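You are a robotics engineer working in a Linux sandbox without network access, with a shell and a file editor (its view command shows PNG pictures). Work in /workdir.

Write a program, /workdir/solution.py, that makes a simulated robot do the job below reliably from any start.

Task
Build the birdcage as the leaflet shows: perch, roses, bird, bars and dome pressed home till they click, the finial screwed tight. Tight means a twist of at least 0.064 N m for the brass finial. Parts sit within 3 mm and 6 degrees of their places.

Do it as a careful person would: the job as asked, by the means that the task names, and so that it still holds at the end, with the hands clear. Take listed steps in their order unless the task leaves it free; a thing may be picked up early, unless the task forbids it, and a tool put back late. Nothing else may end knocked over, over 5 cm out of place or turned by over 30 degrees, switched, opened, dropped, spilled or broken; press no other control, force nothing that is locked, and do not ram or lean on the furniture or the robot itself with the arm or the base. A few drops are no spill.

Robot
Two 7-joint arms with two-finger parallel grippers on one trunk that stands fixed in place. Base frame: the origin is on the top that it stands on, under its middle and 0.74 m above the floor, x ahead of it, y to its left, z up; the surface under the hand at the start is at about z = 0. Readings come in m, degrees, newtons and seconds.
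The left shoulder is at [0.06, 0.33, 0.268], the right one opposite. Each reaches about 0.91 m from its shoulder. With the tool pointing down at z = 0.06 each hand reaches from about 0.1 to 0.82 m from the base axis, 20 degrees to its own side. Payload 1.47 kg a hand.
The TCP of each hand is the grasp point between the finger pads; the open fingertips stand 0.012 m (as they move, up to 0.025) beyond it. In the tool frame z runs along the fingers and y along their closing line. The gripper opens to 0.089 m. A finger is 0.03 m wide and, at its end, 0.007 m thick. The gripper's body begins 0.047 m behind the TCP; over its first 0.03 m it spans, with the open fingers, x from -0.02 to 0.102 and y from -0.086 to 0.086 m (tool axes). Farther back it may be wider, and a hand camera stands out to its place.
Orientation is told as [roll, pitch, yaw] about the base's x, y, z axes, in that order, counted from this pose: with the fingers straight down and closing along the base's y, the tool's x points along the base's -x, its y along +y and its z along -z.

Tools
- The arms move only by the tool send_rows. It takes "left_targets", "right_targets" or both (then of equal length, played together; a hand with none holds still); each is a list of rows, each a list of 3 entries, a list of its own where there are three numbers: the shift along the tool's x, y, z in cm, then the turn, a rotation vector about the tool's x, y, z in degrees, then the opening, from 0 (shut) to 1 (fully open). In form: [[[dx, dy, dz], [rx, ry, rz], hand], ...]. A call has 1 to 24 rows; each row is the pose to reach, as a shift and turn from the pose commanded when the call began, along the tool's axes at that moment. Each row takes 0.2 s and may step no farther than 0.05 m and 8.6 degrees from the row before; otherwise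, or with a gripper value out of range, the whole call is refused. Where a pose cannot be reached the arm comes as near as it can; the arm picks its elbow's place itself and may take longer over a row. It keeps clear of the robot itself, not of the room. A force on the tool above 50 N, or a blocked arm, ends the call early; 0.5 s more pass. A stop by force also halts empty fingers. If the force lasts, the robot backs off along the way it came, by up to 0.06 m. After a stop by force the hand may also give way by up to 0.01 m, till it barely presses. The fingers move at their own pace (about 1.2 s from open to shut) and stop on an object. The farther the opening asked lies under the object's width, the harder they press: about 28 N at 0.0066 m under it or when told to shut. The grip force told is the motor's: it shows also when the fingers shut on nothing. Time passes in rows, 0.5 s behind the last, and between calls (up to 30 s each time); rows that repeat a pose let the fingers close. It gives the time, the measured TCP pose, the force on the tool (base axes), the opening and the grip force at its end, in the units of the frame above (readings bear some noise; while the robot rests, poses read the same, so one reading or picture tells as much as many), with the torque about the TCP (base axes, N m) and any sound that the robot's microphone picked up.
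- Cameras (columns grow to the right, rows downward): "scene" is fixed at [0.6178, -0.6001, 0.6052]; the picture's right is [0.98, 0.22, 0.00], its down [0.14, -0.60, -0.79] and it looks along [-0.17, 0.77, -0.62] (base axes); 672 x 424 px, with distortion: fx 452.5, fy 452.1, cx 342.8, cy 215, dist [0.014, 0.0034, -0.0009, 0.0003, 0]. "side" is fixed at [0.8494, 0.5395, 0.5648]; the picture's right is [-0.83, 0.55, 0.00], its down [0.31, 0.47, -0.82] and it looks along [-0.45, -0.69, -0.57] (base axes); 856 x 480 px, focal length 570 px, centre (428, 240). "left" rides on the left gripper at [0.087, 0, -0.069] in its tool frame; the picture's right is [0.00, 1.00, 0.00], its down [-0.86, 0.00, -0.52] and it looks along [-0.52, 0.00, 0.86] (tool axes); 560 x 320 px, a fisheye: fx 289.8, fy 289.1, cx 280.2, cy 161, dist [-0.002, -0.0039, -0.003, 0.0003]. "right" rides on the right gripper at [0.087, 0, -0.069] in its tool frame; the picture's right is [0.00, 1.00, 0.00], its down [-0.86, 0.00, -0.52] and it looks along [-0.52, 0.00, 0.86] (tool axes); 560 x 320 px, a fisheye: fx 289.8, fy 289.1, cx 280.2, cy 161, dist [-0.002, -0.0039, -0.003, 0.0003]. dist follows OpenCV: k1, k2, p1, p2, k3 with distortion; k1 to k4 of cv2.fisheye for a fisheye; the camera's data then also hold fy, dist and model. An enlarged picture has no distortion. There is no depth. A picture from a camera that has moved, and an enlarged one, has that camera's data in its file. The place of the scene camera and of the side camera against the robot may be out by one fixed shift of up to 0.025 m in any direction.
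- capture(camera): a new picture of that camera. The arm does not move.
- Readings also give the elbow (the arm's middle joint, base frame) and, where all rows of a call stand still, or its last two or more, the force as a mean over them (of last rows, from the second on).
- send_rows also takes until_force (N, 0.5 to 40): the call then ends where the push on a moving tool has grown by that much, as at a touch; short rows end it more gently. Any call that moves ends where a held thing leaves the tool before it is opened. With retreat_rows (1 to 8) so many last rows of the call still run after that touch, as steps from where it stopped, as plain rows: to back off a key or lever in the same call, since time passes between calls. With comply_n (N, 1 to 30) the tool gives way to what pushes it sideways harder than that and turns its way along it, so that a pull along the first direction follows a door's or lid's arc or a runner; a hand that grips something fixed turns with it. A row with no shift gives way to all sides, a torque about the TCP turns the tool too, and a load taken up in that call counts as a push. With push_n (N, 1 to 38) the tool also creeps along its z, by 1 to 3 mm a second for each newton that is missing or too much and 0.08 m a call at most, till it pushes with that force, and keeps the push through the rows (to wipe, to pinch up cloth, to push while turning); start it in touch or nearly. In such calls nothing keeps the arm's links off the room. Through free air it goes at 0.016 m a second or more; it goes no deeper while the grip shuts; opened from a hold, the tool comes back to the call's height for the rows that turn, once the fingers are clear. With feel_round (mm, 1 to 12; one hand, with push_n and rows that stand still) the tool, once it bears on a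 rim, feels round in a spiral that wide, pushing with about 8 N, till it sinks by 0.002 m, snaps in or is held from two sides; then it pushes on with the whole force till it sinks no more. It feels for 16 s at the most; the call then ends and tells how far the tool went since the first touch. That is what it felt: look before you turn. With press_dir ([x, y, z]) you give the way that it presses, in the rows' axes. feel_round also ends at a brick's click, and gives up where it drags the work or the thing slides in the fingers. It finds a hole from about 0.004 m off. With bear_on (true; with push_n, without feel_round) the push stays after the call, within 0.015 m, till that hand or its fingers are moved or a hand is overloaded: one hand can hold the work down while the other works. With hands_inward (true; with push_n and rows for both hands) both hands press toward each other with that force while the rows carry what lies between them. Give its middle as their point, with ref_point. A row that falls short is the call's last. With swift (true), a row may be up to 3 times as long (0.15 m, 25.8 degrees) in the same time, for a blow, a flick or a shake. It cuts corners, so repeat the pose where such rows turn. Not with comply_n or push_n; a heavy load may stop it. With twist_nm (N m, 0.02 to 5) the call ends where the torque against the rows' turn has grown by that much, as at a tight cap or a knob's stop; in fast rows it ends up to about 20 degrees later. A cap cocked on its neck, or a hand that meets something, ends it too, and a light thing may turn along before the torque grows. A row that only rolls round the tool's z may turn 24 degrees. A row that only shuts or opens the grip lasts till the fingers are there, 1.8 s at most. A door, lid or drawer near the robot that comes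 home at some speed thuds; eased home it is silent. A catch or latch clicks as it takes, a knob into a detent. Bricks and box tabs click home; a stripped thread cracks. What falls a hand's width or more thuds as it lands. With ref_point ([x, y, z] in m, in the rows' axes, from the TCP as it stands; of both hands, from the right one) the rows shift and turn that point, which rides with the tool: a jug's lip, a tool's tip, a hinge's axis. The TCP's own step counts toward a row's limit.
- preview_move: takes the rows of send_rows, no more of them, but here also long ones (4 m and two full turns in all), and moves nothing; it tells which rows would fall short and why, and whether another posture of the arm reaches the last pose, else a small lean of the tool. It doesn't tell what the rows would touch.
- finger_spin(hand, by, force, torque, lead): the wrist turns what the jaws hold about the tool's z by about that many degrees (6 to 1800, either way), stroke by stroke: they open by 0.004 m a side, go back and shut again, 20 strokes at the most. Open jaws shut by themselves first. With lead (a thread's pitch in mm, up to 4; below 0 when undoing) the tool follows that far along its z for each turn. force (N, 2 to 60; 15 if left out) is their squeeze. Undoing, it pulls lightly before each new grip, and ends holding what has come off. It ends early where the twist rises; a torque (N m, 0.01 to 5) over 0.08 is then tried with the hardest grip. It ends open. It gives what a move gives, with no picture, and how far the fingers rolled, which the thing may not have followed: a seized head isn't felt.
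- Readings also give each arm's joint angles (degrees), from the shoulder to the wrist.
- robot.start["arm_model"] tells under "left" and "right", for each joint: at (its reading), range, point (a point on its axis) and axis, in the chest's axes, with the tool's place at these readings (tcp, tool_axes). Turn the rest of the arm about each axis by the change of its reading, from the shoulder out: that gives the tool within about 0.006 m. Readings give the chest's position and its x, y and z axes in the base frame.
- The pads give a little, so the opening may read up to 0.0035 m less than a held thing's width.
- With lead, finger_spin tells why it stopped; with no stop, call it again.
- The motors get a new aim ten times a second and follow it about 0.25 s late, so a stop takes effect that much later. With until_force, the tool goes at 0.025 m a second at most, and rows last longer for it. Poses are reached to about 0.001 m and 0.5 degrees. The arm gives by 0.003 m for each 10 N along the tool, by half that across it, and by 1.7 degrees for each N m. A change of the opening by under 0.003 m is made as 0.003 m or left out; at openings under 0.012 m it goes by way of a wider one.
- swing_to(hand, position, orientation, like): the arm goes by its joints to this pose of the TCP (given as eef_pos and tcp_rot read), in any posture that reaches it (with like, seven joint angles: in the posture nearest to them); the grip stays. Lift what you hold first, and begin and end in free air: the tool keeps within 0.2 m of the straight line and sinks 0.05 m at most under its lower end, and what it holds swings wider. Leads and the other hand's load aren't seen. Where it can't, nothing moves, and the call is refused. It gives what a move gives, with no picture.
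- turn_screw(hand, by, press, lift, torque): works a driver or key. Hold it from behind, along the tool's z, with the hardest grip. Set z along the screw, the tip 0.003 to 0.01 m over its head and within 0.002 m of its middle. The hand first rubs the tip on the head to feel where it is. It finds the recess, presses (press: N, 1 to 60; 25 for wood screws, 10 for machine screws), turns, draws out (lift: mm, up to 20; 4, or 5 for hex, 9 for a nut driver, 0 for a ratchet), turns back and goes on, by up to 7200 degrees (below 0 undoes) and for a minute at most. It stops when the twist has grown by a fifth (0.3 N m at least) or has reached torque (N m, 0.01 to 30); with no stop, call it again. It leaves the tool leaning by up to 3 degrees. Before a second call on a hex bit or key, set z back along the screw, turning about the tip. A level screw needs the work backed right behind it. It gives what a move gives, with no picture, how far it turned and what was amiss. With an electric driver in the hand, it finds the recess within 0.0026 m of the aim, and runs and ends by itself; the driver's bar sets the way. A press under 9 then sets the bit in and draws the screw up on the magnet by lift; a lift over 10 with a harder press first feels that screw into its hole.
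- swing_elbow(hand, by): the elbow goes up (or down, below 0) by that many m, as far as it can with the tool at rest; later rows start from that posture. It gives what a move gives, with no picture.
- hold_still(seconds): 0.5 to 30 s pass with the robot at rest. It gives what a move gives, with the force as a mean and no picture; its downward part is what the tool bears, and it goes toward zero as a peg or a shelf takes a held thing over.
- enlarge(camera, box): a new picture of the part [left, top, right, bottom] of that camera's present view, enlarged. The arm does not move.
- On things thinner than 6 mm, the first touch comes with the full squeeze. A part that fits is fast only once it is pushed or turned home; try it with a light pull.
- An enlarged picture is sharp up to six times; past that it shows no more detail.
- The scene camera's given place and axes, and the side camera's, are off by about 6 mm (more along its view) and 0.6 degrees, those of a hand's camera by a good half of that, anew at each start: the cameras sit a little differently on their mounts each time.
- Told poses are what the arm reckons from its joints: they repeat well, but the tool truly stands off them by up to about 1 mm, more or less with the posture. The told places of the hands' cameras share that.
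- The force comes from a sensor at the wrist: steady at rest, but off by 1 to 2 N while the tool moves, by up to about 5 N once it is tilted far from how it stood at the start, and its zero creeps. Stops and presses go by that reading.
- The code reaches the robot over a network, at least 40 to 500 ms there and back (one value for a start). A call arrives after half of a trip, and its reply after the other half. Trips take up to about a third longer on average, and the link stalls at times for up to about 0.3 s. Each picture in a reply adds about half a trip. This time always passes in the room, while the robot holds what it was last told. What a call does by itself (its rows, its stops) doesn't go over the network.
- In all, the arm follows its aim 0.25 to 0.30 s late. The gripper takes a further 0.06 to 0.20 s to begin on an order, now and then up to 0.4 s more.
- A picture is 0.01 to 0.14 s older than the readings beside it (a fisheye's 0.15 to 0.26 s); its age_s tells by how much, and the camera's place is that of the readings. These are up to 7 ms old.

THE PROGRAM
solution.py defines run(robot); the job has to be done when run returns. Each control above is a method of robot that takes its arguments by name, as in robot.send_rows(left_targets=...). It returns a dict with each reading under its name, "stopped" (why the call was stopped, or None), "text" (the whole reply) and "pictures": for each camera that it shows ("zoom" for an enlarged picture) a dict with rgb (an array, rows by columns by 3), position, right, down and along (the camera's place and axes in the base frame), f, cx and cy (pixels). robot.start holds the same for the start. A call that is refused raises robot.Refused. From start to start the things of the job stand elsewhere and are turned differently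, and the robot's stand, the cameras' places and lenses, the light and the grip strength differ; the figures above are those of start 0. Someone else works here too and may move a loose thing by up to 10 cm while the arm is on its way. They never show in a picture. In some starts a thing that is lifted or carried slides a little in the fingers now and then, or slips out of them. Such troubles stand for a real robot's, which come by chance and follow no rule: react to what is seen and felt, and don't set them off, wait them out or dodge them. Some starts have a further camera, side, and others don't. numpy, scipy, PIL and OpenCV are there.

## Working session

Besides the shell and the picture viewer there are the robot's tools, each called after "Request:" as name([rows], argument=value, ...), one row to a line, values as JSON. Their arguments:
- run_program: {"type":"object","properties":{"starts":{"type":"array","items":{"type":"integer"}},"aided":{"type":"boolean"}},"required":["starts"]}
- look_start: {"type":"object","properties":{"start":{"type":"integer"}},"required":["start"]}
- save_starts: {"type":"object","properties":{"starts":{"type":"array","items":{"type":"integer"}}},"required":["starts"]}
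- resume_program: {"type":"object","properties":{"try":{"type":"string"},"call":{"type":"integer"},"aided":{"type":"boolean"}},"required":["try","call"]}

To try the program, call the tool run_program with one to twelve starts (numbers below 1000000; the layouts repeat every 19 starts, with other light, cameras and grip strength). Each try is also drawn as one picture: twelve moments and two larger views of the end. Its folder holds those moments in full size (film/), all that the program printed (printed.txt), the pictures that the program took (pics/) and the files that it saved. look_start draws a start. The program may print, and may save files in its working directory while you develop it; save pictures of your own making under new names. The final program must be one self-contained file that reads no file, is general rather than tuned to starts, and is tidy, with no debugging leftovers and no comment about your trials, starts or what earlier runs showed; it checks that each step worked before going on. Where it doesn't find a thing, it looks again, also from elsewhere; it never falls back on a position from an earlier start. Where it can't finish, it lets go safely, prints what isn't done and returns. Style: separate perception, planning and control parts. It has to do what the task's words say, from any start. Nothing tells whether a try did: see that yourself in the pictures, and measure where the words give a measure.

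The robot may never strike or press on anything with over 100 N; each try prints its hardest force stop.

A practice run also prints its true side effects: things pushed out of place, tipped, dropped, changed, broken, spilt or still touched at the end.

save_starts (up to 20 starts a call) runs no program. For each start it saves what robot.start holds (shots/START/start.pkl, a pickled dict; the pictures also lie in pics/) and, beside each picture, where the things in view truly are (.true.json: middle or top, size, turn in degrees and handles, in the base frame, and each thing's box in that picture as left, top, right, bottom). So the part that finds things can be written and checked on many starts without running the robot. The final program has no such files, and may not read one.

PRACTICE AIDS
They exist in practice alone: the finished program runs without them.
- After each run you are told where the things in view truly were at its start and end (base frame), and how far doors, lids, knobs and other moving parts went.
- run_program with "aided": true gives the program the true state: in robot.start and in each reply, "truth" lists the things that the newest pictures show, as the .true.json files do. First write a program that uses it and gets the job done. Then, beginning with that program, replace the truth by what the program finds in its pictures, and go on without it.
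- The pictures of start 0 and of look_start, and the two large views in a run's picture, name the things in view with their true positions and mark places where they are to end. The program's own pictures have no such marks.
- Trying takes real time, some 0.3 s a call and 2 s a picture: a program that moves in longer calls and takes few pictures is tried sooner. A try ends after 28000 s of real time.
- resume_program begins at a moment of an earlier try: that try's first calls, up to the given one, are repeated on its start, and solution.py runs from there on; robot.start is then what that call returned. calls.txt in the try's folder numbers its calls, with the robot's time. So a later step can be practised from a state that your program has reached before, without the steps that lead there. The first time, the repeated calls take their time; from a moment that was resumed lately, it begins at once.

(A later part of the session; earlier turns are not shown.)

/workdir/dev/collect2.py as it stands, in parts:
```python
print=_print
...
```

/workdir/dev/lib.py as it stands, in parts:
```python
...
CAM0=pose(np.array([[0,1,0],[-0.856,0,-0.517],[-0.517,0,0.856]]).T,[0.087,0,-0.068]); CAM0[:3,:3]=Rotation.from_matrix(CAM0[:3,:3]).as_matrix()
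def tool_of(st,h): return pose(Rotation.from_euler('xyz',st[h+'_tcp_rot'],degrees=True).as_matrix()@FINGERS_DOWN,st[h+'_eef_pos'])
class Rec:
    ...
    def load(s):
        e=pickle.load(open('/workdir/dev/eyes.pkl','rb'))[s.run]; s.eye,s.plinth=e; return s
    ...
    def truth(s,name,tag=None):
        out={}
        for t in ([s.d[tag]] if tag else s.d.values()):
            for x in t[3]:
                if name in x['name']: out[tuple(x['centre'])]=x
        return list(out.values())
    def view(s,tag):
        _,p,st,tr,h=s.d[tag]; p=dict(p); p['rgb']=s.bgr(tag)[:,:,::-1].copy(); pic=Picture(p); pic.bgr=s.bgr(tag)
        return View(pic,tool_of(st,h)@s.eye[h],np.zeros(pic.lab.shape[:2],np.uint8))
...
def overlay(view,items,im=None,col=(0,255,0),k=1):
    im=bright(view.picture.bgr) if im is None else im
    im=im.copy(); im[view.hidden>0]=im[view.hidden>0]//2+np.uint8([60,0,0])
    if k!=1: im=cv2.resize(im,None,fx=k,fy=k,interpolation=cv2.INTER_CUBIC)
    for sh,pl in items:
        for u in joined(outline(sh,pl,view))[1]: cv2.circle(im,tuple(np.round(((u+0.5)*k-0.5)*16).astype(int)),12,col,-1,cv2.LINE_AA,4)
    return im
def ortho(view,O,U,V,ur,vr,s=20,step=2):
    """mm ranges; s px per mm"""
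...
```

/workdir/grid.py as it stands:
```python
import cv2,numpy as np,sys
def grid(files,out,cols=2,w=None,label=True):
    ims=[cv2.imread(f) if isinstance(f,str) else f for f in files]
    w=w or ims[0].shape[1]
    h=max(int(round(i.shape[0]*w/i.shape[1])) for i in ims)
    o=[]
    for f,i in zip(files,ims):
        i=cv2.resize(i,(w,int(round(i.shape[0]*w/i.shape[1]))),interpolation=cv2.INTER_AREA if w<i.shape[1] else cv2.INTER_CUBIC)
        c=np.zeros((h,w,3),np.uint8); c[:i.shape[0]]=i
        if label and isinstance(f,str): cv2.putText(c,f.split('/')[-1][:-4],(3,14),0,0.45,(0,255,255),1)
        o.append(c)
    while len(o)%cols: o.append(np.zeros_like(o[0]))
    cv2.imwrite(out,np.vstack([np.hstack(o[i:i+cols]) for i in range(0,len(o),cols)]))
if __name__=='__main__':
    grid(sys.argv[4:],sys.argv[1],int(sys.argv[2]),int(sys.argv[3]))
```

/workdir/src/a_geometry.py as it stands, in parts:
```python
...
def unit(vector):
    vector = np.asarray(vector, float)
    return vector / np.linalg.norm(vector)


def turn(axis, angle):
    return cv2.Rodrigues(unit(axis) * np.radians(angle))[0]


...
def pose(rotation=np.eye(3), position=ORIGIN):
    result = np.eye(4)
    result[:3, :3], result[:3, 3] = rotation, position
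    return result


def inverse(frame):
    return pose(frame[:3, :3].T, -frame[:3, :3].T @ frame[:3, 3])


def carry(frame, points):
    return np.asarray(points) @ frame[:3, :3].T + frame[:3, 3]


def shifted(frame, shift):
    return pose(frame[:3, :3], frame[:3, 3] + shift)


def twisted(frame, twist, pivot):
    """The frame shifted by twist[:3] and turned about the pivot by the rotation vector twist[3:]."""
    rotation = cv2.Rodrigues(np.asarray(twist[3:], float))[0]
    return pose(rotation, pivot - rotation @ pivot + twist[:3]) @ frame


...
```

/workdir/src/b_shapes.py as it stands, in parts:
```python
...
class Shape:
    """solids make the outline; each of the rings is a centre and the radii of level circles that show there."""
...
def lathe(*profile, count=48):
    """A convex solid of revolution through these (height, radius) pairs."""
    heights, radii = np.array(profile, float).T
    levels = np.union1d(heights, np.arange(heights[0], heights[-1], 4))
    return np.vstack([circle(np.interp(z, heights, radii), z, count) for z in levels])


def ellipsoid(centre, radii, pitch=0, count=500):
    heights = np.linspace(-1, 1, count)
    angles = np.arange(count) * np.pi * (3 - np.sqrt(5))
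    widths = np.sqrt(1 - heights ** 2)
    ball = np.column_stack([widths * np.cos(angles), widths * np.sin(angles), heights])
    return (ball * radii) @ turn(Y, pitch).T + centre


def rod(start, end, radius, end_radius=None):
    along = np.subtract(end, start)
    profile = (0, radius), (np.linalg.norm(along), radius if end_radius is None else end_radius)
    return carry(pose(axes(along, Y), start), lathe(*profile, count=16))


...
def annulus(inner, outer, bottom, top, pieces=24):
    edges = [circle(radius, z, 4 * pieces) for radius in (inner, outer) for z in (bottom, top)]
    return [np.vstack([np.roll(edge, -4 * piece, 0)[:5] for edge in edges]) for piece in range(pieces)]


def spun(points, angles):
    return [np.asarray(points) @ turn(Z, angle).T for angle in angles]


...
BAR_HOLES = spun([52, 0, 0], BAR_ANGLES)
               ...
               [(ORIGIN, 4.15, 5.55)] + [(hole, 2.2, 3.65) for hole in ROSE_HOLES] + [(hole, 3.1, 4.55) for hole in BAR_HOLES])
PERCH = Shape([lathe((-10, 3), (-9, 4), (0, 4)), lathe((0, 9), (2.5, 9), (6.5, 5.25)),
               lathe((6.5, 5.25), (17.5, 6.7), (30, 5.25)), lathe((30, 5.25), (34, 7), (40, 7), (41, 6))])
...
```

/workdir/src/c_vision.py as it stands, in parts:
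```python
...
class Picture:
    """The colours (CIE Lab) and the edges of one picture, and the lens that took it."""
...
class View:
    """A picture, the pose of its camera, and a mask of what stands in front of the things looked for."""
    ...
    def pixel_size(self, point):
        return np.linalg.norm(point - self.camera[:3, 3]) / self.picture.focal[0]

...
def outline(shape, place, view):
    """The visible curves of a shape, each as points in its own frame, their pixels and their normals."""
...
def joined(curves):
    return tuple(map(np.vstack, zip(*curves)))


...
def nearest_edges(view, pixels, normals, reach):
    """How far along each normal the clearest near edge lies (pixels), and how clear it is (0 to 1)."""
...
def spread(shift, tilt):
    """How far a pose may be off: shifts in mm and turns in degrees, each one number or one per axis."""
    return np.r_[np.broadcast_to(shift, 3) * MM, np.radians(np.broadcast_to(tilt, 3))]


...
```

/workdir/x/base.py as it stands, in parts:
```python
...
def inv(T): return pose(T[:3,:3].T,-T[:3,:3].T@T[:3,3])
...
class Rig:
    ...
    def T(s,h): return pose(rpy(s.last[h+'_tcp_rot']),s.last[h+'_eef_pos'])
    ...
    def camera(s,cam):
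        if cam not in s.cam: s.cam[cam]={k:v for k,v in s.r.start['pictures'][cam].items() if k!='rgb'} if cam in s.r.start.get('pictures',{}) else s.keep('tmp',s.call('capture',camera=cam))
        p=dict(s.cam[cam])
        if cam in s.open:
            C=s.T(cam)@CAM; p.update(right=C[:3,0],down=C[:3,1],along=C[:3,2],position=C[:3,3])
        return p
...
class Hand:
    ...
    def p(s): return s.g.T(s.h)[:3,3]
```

```bash
cd /workdir/dev; cat > t5.py <<'E'
from lib import *
for r in sorted(glob.glob('/workdir/runs/01[12]_*')):
  if 'start16' in r: continue
  R=Rec(r.split('/')[-1]).load()
  for h in('left','right'):
    A=[];a=[];b=[];c=[]
    for i in range(3):
        t=R.d[f'cal_{h}{i}']; p=t[1]; C=pose(Rotation.from_matrix(np.array([p['right'],p['down'],p['along']]).T).as_matrix(),p['position']); T=tool_of(t[2],h)
        v=R.view(f'cal_{h}{i}'); f=fit(PLINTH,R.plinth,[v],spread(3,1)); rel=inverse(v.camera)@f.place
        A.append(np.hstack([np.eye(2),T[:2,:2]])); a.append(f.place[:2,3]*1000); b.append((C@inverse(CAM0)@R.eye[h]@rel)[:2,3]*1000); c.append((C[:3,3]-(T@CAM0)[:3,3])[:2]*1000)
    A=np.vstack(A); res=lambda y:(lambda y:(y-A@np.linalg.lstsq(A,y,rcond=None)[0])[2:4].round(2))(np.concatenate(y))
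    print(R.run,h,'reading',res(a),'told',res(b),'told-reading',res(c))
E
python3 t5.py
```

```text
011_start1 left reading [0.09 0.36] told [-0.15  0.39] told-reading [-0.01 -0.21]
011_start1 right reading [ 0.01 -0.09] told [ 0.11 -0.24] told-reading [-0.02 -0.09]
011_start11 left reading [-0.01 -0.01] told [-0.03  0.12] told-reading [-0.11  0.14]
011_start11 right reading [0.02 0.05] told [0.1  0.05] told-reading [-0.04  0.09]
011_start13 left reading [0.12 0.14] told [ 0.12 -0.13] told-reading [-0.1  -0.21]
011_start13 right reading [ 0.08 -0.05] told [-0.06  0.04] told-reading [-0.13  0.09]
011_start25 left reading [ 0.   -0.07] told [-0.21  0.13] told-reading [-0.3   0.19]
011_start25 right reading [0.11 0.01] told [-0.04  0.03] told-reading [-0.03  0.07]
011_start3 left reading [-0.02 -0.  ] told [ 0.01 -0.01] told-reading [-0.1 -0.1]
011_start3 right reading [0.06 0.  ] told [ 0.03 -0.12] told-reading [-0.03 -0.07]
011_start5 left reading [-0.02  0.06] told [ 0.19 -0.21] told-reading [ 0.31 -0.06]
011_start5 right reading [-0.02  0.07] told [ 0.17 -0.28] told-reading [-0.05 -0.39]
011_start9 left reading [0.12 0.11] told [ 0.08 -0.13] told-reading [-0.07 -0.28]
011_start9 right reading [0.33 0.33] told [0.43 0.32] told-reading [0.06 0.01]
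012_start0 left reading [0.08 0.06] told [-0.23 -0.35] told-reading [-0.25 -0.34]
012_start0 right reading [-0.02 -0.02] told [ 0.05 -0.08] told-reading [0.13 0.03]
012_start18 left reading [ 0.22 -0.21] told [-0.11  0.09] told-reading [-0.11  0.09]
012_start18 right reading [-0.01 -0.14] told [0.02 0.02] told-reading [0.05 0.09]
012_start4 left reading [ 0.1 -0. ] told [-0.05 -0.12] told-reading [-0.15 -0.08]
012_start4 right reading [-0.28 -0.27] told [-0.38 -0.43] told-reading [-0.17 -0.06]
```

```bash
cd /workdir; python3 - <<'E'
p='src/b_shapes.py'; s=open(p).read()
s=s[:s.index('PERCH = Shape')]+'''PERCH = Shape([lathe((-10.5, 2.9), (-9.3, 3.95), (0, 3.95)), lathe((0, 9), (2.8, 9), (6.5, 5)),
               lathe((6.5, 5), (16.7, 6.75), (30, 5)), lathe((30, 5), (34, 7), (39.5, 7), (40.5, 6))])
ROSE = Shape([lathe((-9, 1.1), (-7.9, 1.9), (0, 1.9)), lathe((0, 4.8), (1, 5)), lathe((1.5, 13), (4, 15), (10, 13), (13, 7))])
BIRD = Shape([lathe((-9, 1.1), (-7.9, 1.9), (0, 1.9)), lathe((0, 4.8), (2.5, 4.8)), ellipsoid((0, 0, 13), (17.3, 10.5, 11)),
              ellipsoid((-12, 0, 24.5), (7.3, 7.3, 7.3)), rod((-18, 0, 24.5), (-24, 0, 24.5), 2, 0.2),
              ellipsoid((20.5, 0, 20.5), (11.5, 5.7, 2.2), -34)]
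             + [ellipsoid((3, side * 9, 14.5), (11.5, 2, 5.5)) for side in (-1, 1)])
BAR = Shape([lathe((-10, 2), (-9, 2.95), (0, 2.95)), lathe((0, 5), (3.7, 5), (6.5, 3.2)), lathe((6.5, 3), (88, 3)),
             lathe((88, 3), (92, 6), (100, 6)), lathe((100, 2.5), (106, 2.5), (110, 1))])
RING = Shape(annulus(43, 61, 0, 9), [((0, 0, 9), 43), ((0, 0, 9), 61)] + [(hole + (0, 0, 9), 3.4) for hole in BAR_HOLES])
FINIAL = Shape([lathe((0, 9.3), (3, 12), (12.3, 12), (21, 4)), lathe((21, 4), (27, 1))])
'''
open(p,'w').write(s)
E
cd dev; cat > t4.py <<'E'
from lib import *
def lying(c,hd,tilt,roll=0):
    return pose(turn(Z,hd)@turn(Y,tilt)@turn(Z,roll),c)
def flat(R,tag,P,ur,vr,s):
    v=R.view(tag); O=P[:3,3]; z=P[:3,2]; U=unit(np.cross(z,v.camera[:3,3]-O)); return ortho(v,O,U,z,ur,vr,s)
R=Rec('011_start3').load(); t=R.truth('perch')[0]; print(t)
vs=[R.view('perch0'),R.view('perch1')]
best=max((fit(PERCH,shifted(lying(t['centre'],hd,94),-lying(ORIGIN,hd,94)[:3,2]*0.015),vs,spread(3,8)) for hd in range(0,360,20)),key=lambda f:f.score)
print(best.score,best.place)
ims=[flat(R,'perch0',best.place,(-11,11),(-12,44),16),flat(R,'perch1',best.place,(-11,11),(-12,44),16)]
for r,tag in(('011_start3','bar0'),('011_start5','bar1')):
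    R=Rec(r).load(); v=R.view(tag); y=-0.17 if R.d[tag][4]=='right' else 0.17
    f=fit(BAR,pose(position=[0.345,y,0.026]),[v],spread((2,2,.5),.5)); print(f.score,f.place[:3,3]); ims.append(flat(R,tag,f.place,(-11,11),(70,126),16))
ims.append(flat(R,tag,f.place,(-14,14),(-26,30),16))
cv2.imwrite('../v/a.png',np.hstack(ims))
E
python3 t4.py
```

```text
{'name': 'turned perch', 'centre': [0.475, -0.08, 0.019], 'size': [0.018, 0.018, 0.051], 'yaw': -11.0, 'tilt': 93, 'foot_top_z': [0.009, 0.03]}
0.8058621287345886 [[-0.0612  0.1876  0.9803  0.4609]
 [-0.0375  0.9811 -0.19   -0.0774]
 [-0.9974 -0.0484 -0.053   0.0208]
 [ 0.      0.      0.      1.    ]]
0.7436849474906921 [ 0.3447 -0.1694  0.026 ]
0.7126038670539856 [0.3456 0.1702 0.0259]
```

View /workdir/v/a.png

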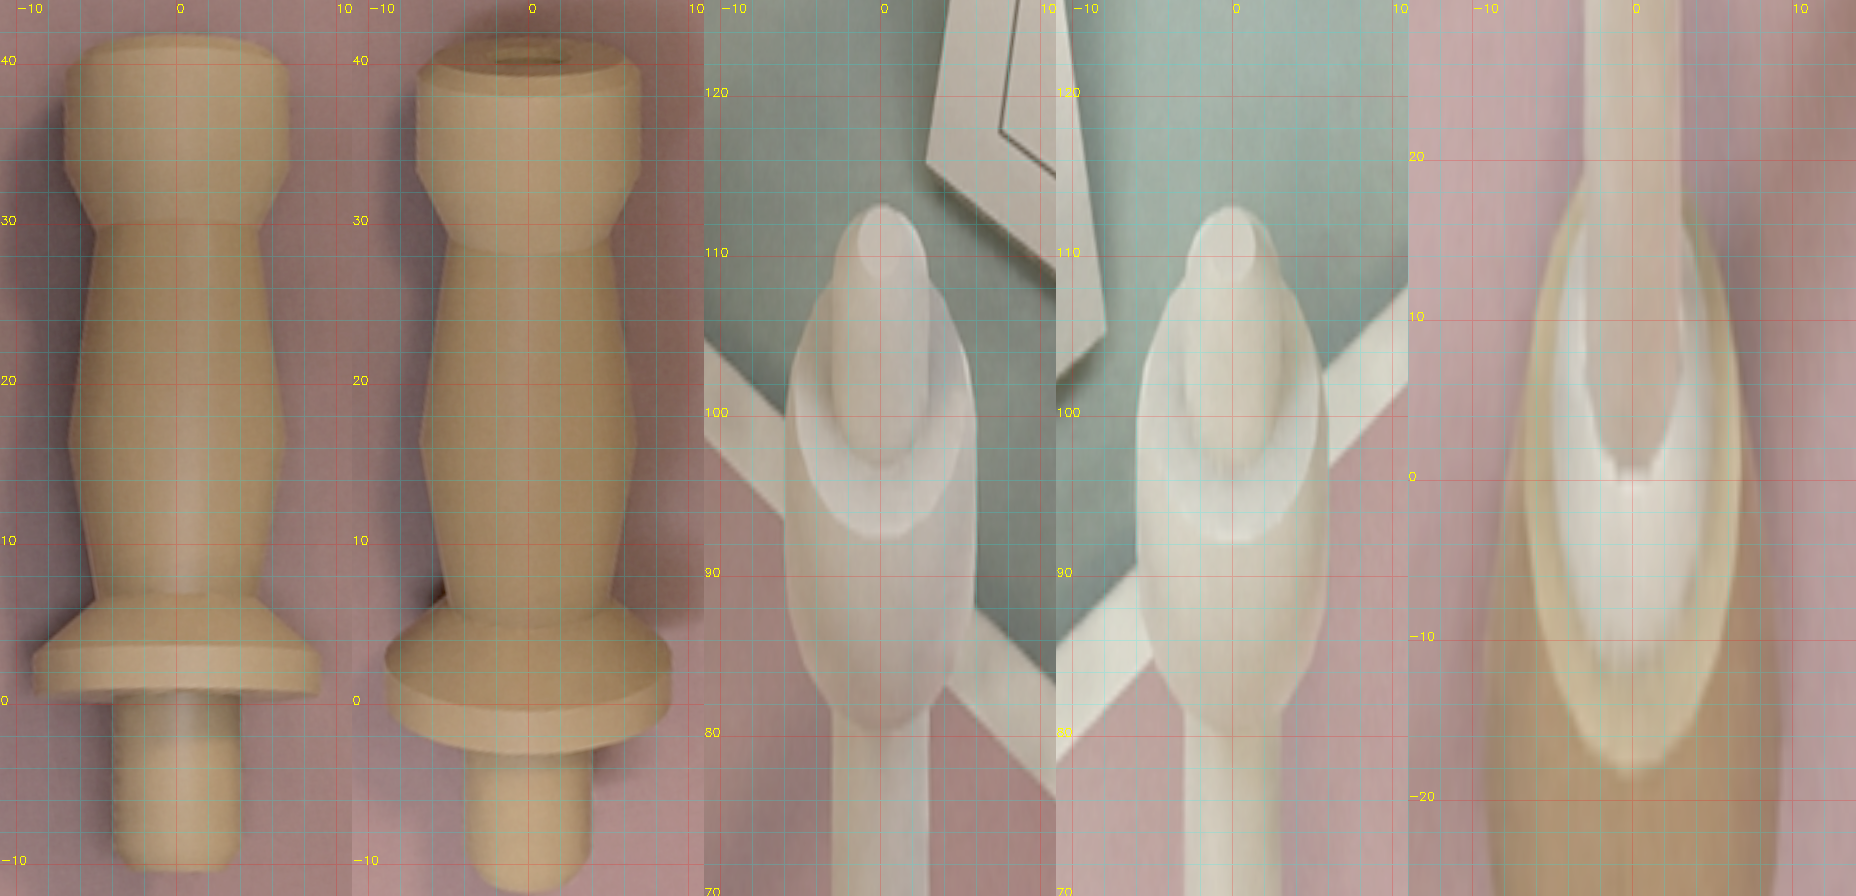

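```bash
cd /workdir; python3 - <<'E'
p='src/b_shapes.py'; s=open(p).read()
s=s.replace('''lathe((-10.5, 2.9), (-9.3, 3.95), (0, 3.95))''','lathe((-10, 2.9), (-8.9, 3.95), (0, 3.95))').replace('''lathe((6.5, 5), (16.7, 6.75), (30, 5)), lathe((30, 5), (34, 7), (39.5, 7), (40.5, 6))''','lathe((6.5, 5), (16.4, 6.75), (29.5, 5)), lathe((29.5, 5), (33.5, 7), (40, 7), (41, 6.1))')
s=s.replace('lathe((88, 3), (92, 6), (100, 6)), lathe((100, 2.5), (106, 2.5), (110, 1))','lathe((88, 3), (93, 6), (99.3, 6), (100, 5.3)), lathe((100, 2.95), (107, 2.95), (110, 1.5))')
open(p,'w').write(s)
E
cd dev; cat >> lib.py <<'E'
def lying(shape,c,hd,tilt,roll=0):
    R=turn(Z,hd)@turn(Y,tilt)@turn(Z,roll); return pose(R,np.array(c)-R@shape.middle)
def flat(v,P,ur,vr,s,U=None):
    O=P[:3,3]; z=P[:3,2]; U=unit(np.cross(z,v.camera[:3,3]-O)) if U is None else U; return ortho(v,O,U,z,ur,vr,s)
E
cat > t4.py <<'E'
from lib import *
ims=[]
for r in ('011_start3','011_start9','011_start11'):
    R=Rec(r).load(); t=R.truth('bird')[0]
    vs=[R.view('bluebird0'),R.view('bluebird1')]
    best=max((fit(BIRD,lying(BIRD,t['centre'],hd,110,ro),vs,spread(3,10)) for hd in range(0,360,30) for ro in(90,-90)),key=lambda f:f.score)
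    print(best.score,best.place[2],t)
    ims+=[overlay(v,[(BIRD,best.place)]) for v in vs]
cv2.imwrite('../v/a.png',np.vstack([np.hstack(ims[::2]),np.hstack(ims[1::2])]))
E
python3 t4.py
```

```text
0.6060428023338318 [-0.0629  0.9256 -0.3733  0.0267] {'name': 'china bluebird', 'centre': [0.293, 0.053, 0.021], 'size': [0.055, 0.022, 0.04], 'yaw': 93.0, 'tilt': 110, 'foot_top_z': [0.002, 0.041]}
0.4767554998397827 [-0.0715  0.886  -0.4581  0.0285] {'name': 'china bluebird', 'centre': [0.487, 0.0, 0.021], 'size': [0.055, 0.022, 0.04], 'yaw': 56.0, 'tilt': 110, 'foot_top_z': [0.002, 0.041]}
0.6348738670349121 [-0.0684  0.9454 -0.3185  0.0247] {'name': 'china bluebird', 'centre': [0.541, 0.19, 0.021], 'size': [0.055, 0.022, 0.04], 'yaw': 91.0, 'tilt': 110, 'foot_top_z': [0.002, 0.041]}
```

View /workdir/v/a.png

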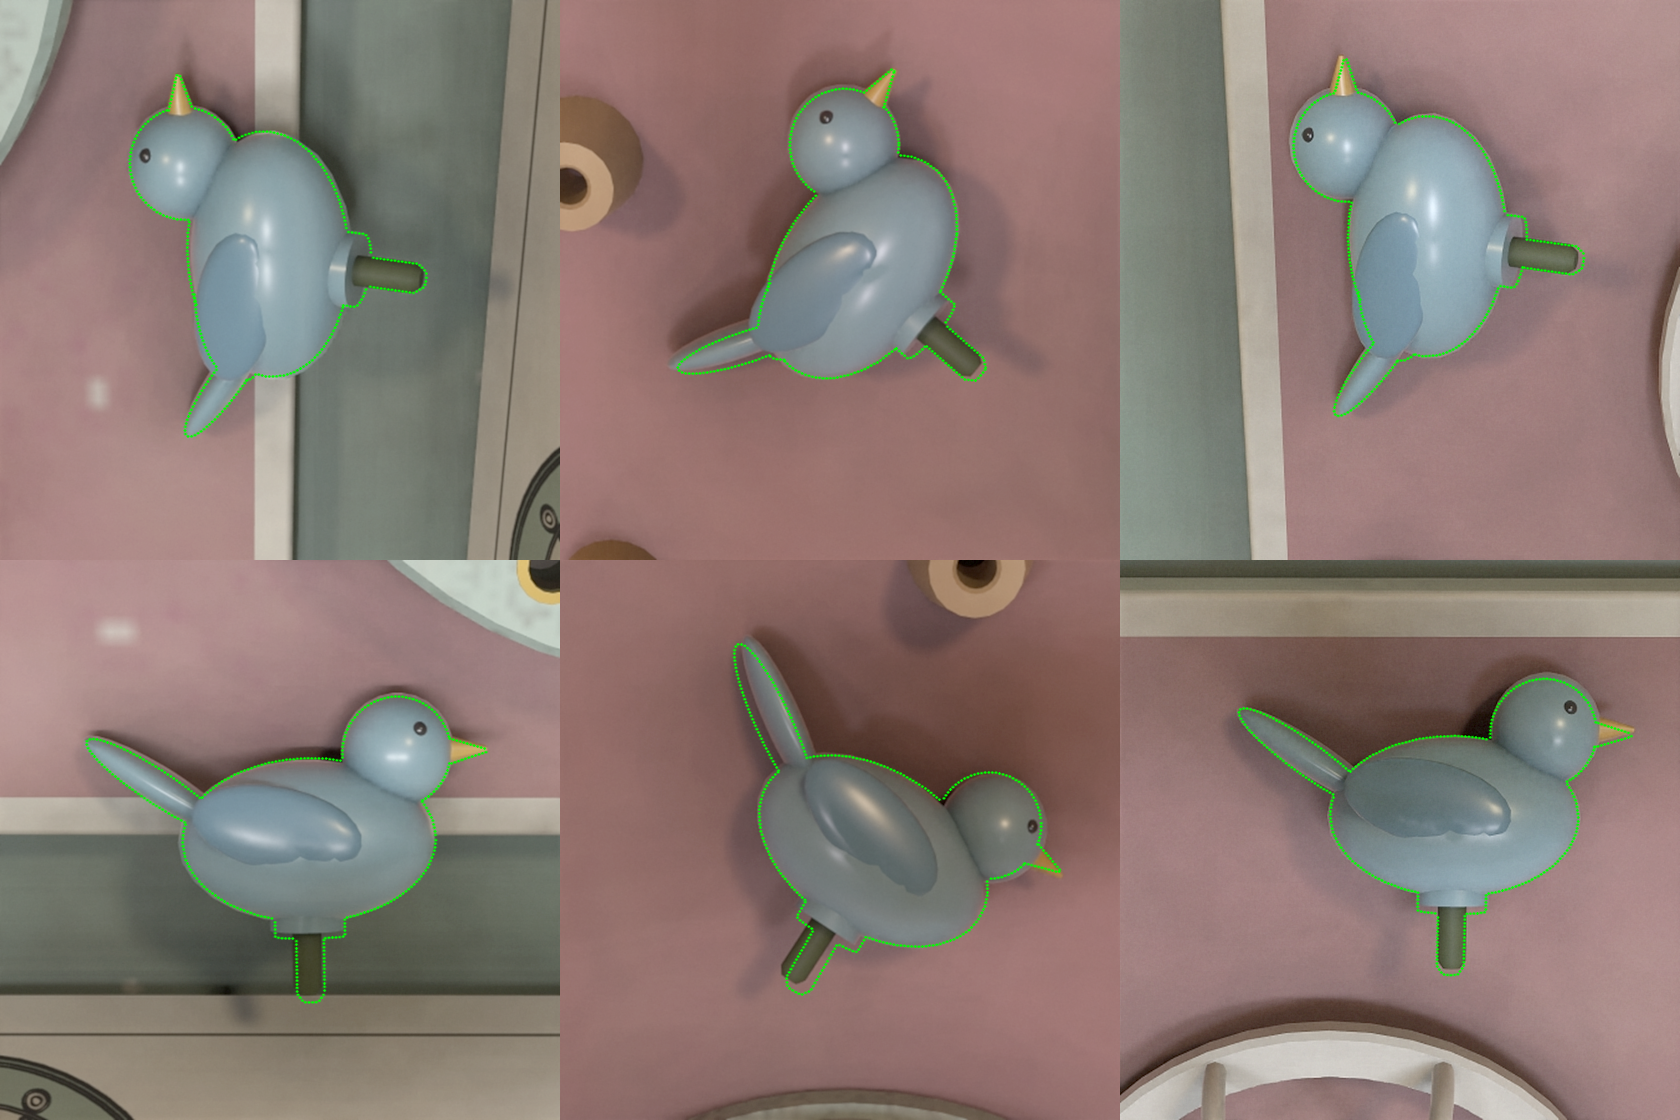

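```bash
cd /workdir/dev; cat > refine.py <<'E'
from lib import *
def refine(make,p0,sets,its=4,leeway=None,prior=1.0):
    p=np.array(p0,float)
    for it in range(its):
        sh=make(p); H=np.eye(len(p))/prior**2; g=(p-p0)/prior**2; sc=[]
        for s in sets:
            f=fit(sh,s[0],s[1],spread(2,4) if leeway is None else leeway,reach=1*MM); s[0]=f.place; sc.append(round(f.score,2)); piv=carry(f.place,sh.middle)
            ms=[]
            for v in s[1]:
                _,px,n=joined(outline(sh,f.place,v)); o,c=nearest_edges(v,px,n,max(0.6*MM/v.pixel_size(piv),1.5)); ms.append((v,px+o[:,None]*n,c))
            def res(shape,P):
                out=[]
                for v,e,c in ms:
                    _,px,n=joined(outline(shape,P,v)); i=cKDTree(px).query(e)[1]; out.append(((px[i]-e)*n[i]).sum(1))
                return np.concatenate(out)
            r=res(sh,f.place); w=np.concatenate([m[2] for m in ms])/(1+(r/2)**2)**2
            J=[(res(make(p+0.2*d),f.place)-r)/0.2 for d in np.eye(len(p))]+[(res(sh,twisted(f.place,d*spread(0.2,0.5),piv))-r)/0.2 for d in np.eye(6)]
            J=np.clip(np.array(J).T,-30,30); A=J.T@(J*w[:,None]); b=J.T@(w*r); n=len(p); K=A[:n,n:]@np.linalg.inv(A[n:,n:]+np.eye(6)*0.3)
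            H+=A[:n,:n]-K@A[n:,:n]; g+=b[:n]-K@b[n:]
        p-=np.linalg.solve(H,g); print(sc,p.round(2).tolist())
    return make(p)
E
cat > t4.py <<'E'
from refine import *
def make(p):
    return Shape([lathe((-p[0], 1.1), (-p[0]+1.1, 1.9), (0, 1.9)), lathe((0, p[1]), (3, p[1])), ellipsoid((p[2], 0, p[3]), p[4:7]),
              ellipsoid((p[7], 0, p[8]), (p[9],)*3), rod((-18, 0, p[10]), (p[11], 0, p[12]), 2, 0.2),
              ellipsoid((p[13], 0, p[14]), p[15:18], p[18]*5)]
             + [ellipsoid((p[19], side * p[20], p[21]), (11.5, 3, 5.2), -14) for side in (-1, 1)])
p0=[9,4.8,0,12.2,17.3,10.5,11,-12,23.7,7.5,23.7,-24,23.7,20.5,19.7,11.5,5.7,2.2,-34/5,4,8,14.5]
sets=[]
for r in ('011_start3','011_start5','011_start11','011_start13','011_start25','011_start9'):
    R=Rec(r).load(); t=R.truth('bird')[0]; sh=make(np.array(p0))
    vs=[R.view('bluebird0'),R.view('bluebird1')]
    best=max((fit(sh,lying(sh,t['centre'],hd,110,ro),vs,spread(3,10)) for hd in range(0,360,30) for ro in(90,-90)),key=lambda f:f.score)
    sets.append([best.place,vs])
sh=refine(make,p0,sets)
for s in sets: print(s[0][2])
cv2.imwrite('../v/a.png',np.hstack([overlay(s[1][0],[(sh,s[0])]) for s in sets[3:]]))
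E
python3 t4.py
```

```text
[0.72, 0.48, 0.74, 0.27, 0.72, 0.74] [8.98, 4.91, 0.0, 12.16, 17.33, 10.52, 11.01, -12.22, 23.85, 7.44, 23.79, -24.05, 23.82, 20.52, 19.96, 11.4, 5.64, 2.17, -6.69, 3.79, 8.05, 14.51]
[0.78, 0.82, 0.8, 0.29, 0.78, 0.78] [8.97, 4.96, 0.04, 12.17, 17.35, 10.55, 11.01, -12.28, 23.99, 7.43, 23.97, -24.19, 24.02, 20.44, 20.02, 11.43, 5.76, 2.18, -6.58, 3.71, 8.14, 14.49]
[0.79, 0.85, 0.84, 0.32, 0.81, 0.79] [8.96, 4.97, 0.05, 12.18, 17.37, 10.61, 11.01, -12.31, 24.08, 7.43, 24.11, -24.42, 24.16, 20.28, 19.99, 11.56, 5.81, 2.2, -6.51, 3.58, 8.21, 14.51]
[0.82, 0.86, 0.88, 0.35, 0.83, 0.8] [8.93, 4.95, 0.05, 12.2, 17.37, 10.72, 11.02, -12.33, 24.14, 7.44, 24.19, -24.61, 24.25, 20.08, 19.96, 11.78, 5.83, 2.23, -6.45, 3.44, 8.31, 14.52]
[-0.0663  0.9329 -0.3539  0.0254]
[-0.0684  0.9359 -0.3455  0.0256]
[-0.0645  0.9376 -0.3417  0.0246]
[ 0.1401  0.9573 -0.2529  0.0294]
[-0.0686  0.9355 -0.3465  0.0256]
[-0.0759  0.9328 -0.3524  0.0264]
```

View /workdir/v/a.png

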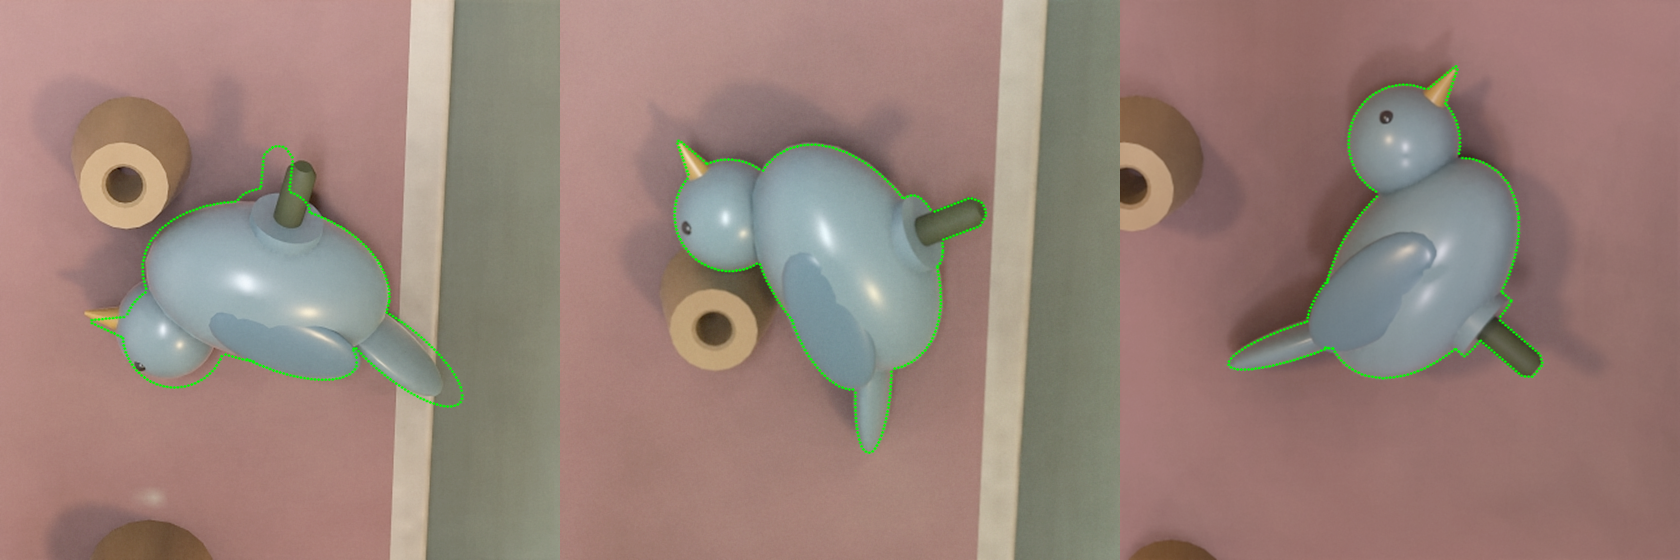

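```bash
cd /workdir; ls runs/003_start4/*.png | tr '\n' ' '; python3 grid.py v/a.png 3 600 runs/003_start4/dome0.png runs/003_start4/dome1.png runs/003_start4/hub0.png runs/003_start4/hub1.png runs/011_start5/dome0.png runs/003_start4/fin1.png
```

```text
runs/003_start4/a0.png runs/003_start4/a1.png runs/003_start4/bar10.png runs/003_start4/bird0.png runs/003_start4/bird1.png runs/003_start4/bird2.png runs/003_start4/bird3.png runs/003_start4/bird4.png runs/003_start4/bird5.png runs/003_start4/dome0.png runs/003_start4/dome1.png runs/003_start4/film.png runs/003_start4/fin0.png runs/003_start4/fin1.png runs/003_start4/hub0.png runs/003_start4/hub1.png runs/003_start4/leaf00.png runs/003_start4/leaf01.png runs/003_start4/leaf02.png runs/003_start4/leaf03.png runs/003_start4/leaf04.png runs/003_start4/leaf05.png runs/003_start4/leaf06.png runs/003_start4/leaf07.png runs/003_start4/perch0.png runs/003_start4/perch2.png runs/003_start4/perch4.png runs/003_start4/plinth0.png runs/003_start4/ring0.png runs/003_start4/ring1.png runs/003_start4/rose0.png runs/003_start4/rose2.png runs/003_start4/rose4.png 
```

View /workdir/v/a.png

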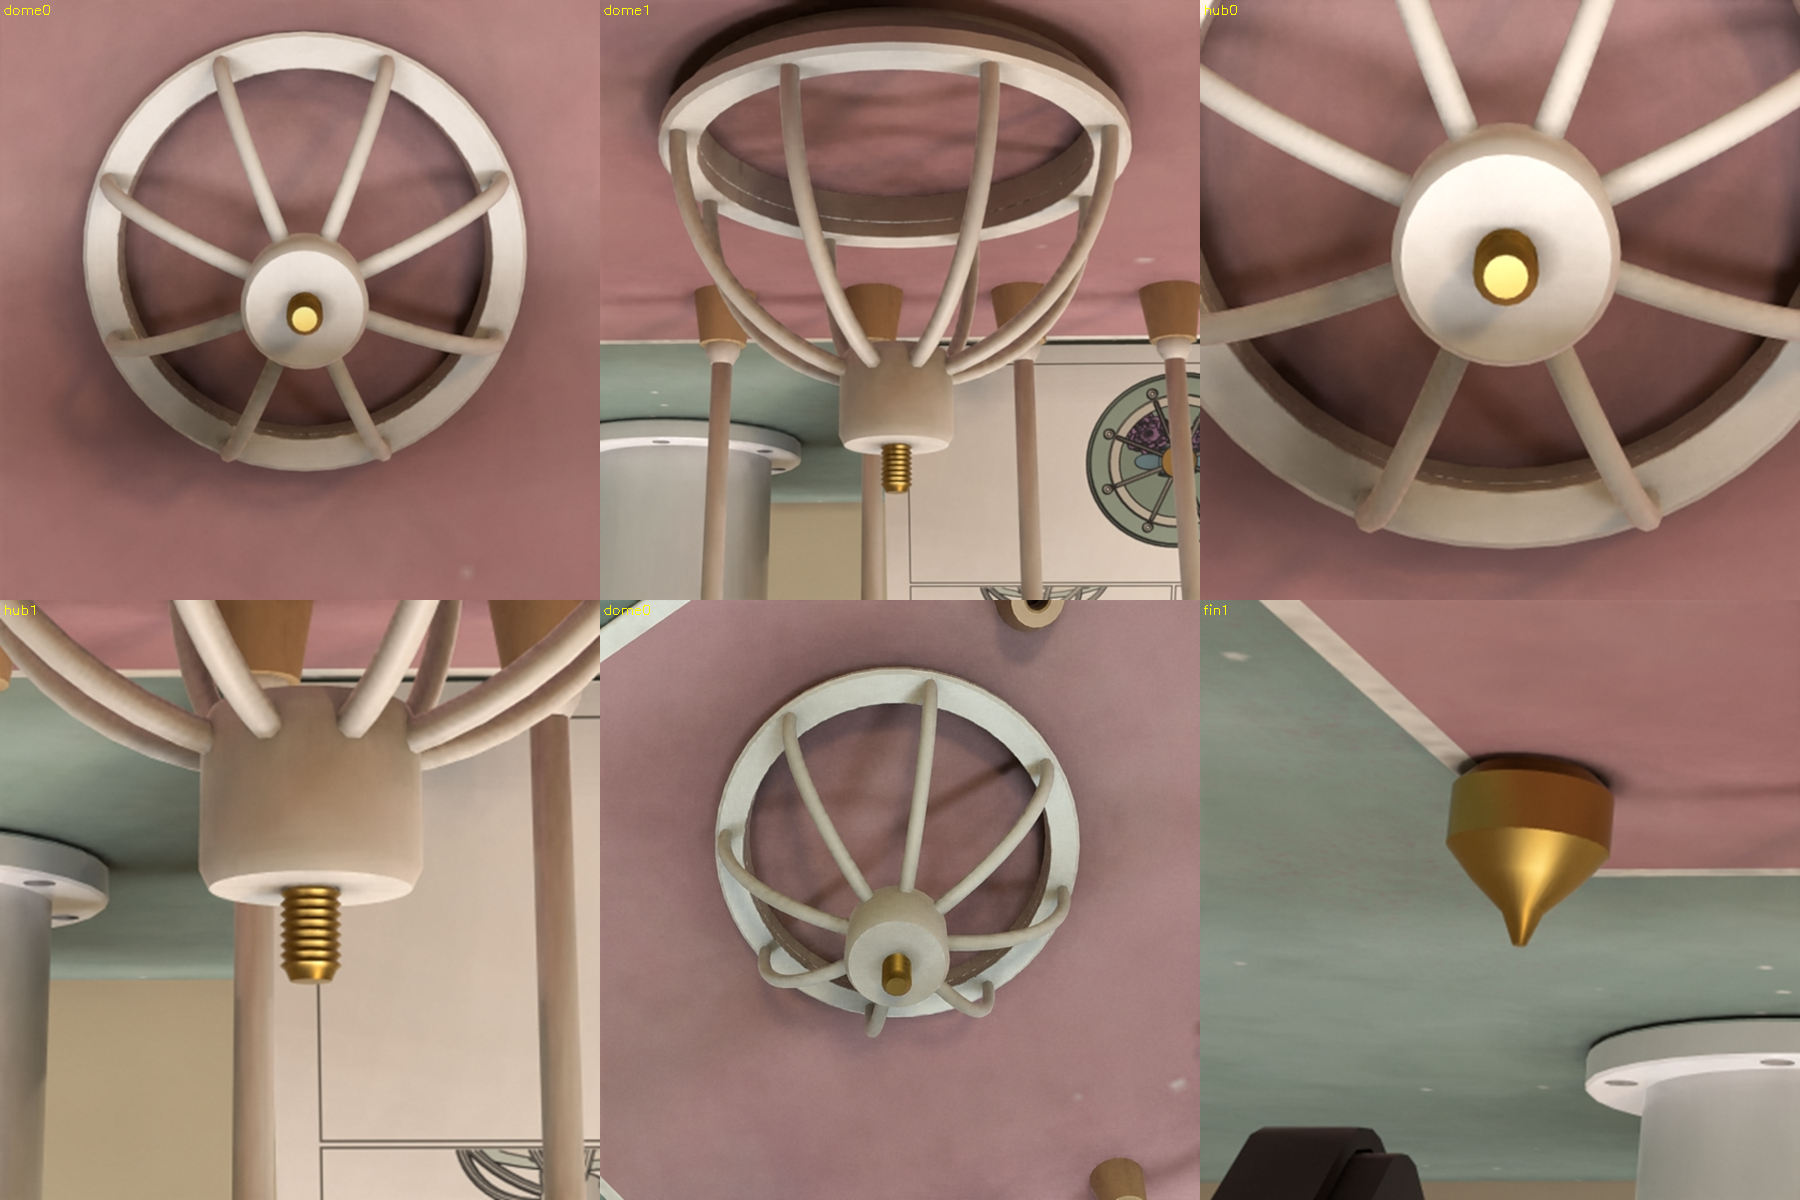

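```bash
cd /workdir/dev; cat > t4.py <<'E'
from refine import *
def make(p):
    t=np.radians(np.linspace(0,78,8)); rib=np.column_stack([p[5]*np.cos(t),0*t,p[6]+p[7]*np.sin(t)])
    ribs=[s for a,b in zip(rib,rib[1:]) for s in spun(rod(a,b,p[8]),BAR_ANGLES)]
    return Shape(annulus(p[0],p[1],0,p[2])+annulus(p[0],p[3],p[2]-p[2]-p[4],0)+ribs+[lathe((p[9],p[10]),(p[11]-1,p[10]),(p[11],p[10]-1)),lathe((p[11],3),(p[12]-1,3),(p[12],2.2))])
p0=[39.5,48,4,42.5,6,43.5,4,46,1.8,46,11,63,72]
sh=make(np.array(p0)); sets=[]
for r in ('011_start3','011_start5','011_start11','011_start13','011_start25','011_start9'):
    R=Rec(r).load(); t=R.truth('dome')[0]; vs=[R.view('dome0')]
    f=fit(sh,pose(turn(Z,t['yaw']),t['centre'][:2]+[0.017]),vs,spread((3,3,1),(.3,.3,3))); sets.append([f.place,vs]); print(t['yaw'],round(f.score,2))
log={t[0]:t for t in pickle.load(open('../runs/003_start4/log.pkl','rb'))}
def old(tag):
    p=dict(log[tag][1]); bgr=cv2.imread(f'../runs/003_start4/{tag}.png'); p['rgb']=bgr[:,:,::-1].copy(); pic=Picture(p); pic.bgr=bgr
    return View(pic,pose(np.array([p['right'],p['down'],p['along']]).T,p['position']),np.zeros(bgr.shape[:2],np.uint8))
t=[x for x in log['dome1'][3] if 'dome' in x['name']][0]
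for tag in('dome1','dome0'):
    f=fit(sh,pose(turn(Z,t['yaw']),t['centre'][:2]+[0.017]),[old(tag)],spread(4,1),reach=0.008); sets.append([f.place,[old(tag)]])
sh=refine(make,p0,sets,its=5,leeway=spread((2,2,2),(.3,.3,3)),prior=2)
for s in sets: print(s[0][2])
t=[x for x in log['fin1'][3] if 'finial' in x['name']][0]; v=old('fin1'); f=fit(FINIAL,pose(position=t['centre'][:2]+[0.011]),[v],spread(4,1),reach=0.008)
cv2.imwrite('../v/a.png',np.hstack([cv2.resize(i,(640,640)) for i in [overlay(s[1][0],[(sh,s[0])],k=1.5) for s in (sets[1],sets[-2])]+[flat(v,f.place,(-16,16),(-3,29),20)]]))
E
python3 t4.py
```

```text
90.0 0.6
162.0 0.65
90.0 0.62
-62.0 0.63
90.0 0.63
-157.0 0.6
[0.59, 0.64, 0.63, 0.63, 0.64, 0.59, 0.55, 0.48] [39.45, 47.98, 3.89, 42.52, 6.0, 43.76, 3.94, 45.79, 1.7, 45.75, 11.03, 62.85, 71.93]
[0.62, 0.66, 0.68, 0.65, 0.69, 0.63, 0.58, 0.58] [39.43, 47.95, 3.82, 42.59, 6.0, 43.98, 3.9, 45.58, 1.64, 45.6, 11.04, 62.8, 72.17]
[0.64, 0.68, 0.7, 0.66, 0.7, 0.65, 0.62, 0.58] [39.41, 47.92, 3.8, 42.65, 5.97, 44.21, 3.89, 45.34, 1.63, 45.47, 11.04, 62.7, 72.52]
[0.66, 0.68, 0.72, 0.68, 0.7, 0.66, 0.69, 0.57] [39.39, 47.88, 3.78, 42.73, 5.96, 44.44, 3.89, 45.11, 1.63, 45.33, 11.02, 62.6, 72.56]
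[0.67, 0.7, 0.73, 0.7, 0.71, 0.67, 0.7, 0.57] [39.37, 47.85, 3.74, 42.82, 5.98, 44.6, 3.83, 45.05, 1.64, 45.31, 11.03, 62.51, 72.43]
[-0.0032 -0.008   1.      0.0176]
[-0.002   0.0018  1.      0.0175]
[-0.0032 -0.0075  1.      0.0176]
[0.0084 0.0059 0.9999 0.0172]
[-0.0003 -0.0032  1.      0.0178]
[-0.0085  0.0049  1.      0.0171]
[0.0062 0.0002 1.     0.0096]
[ 0.0009 -0.0053  1.      0.0156]
```

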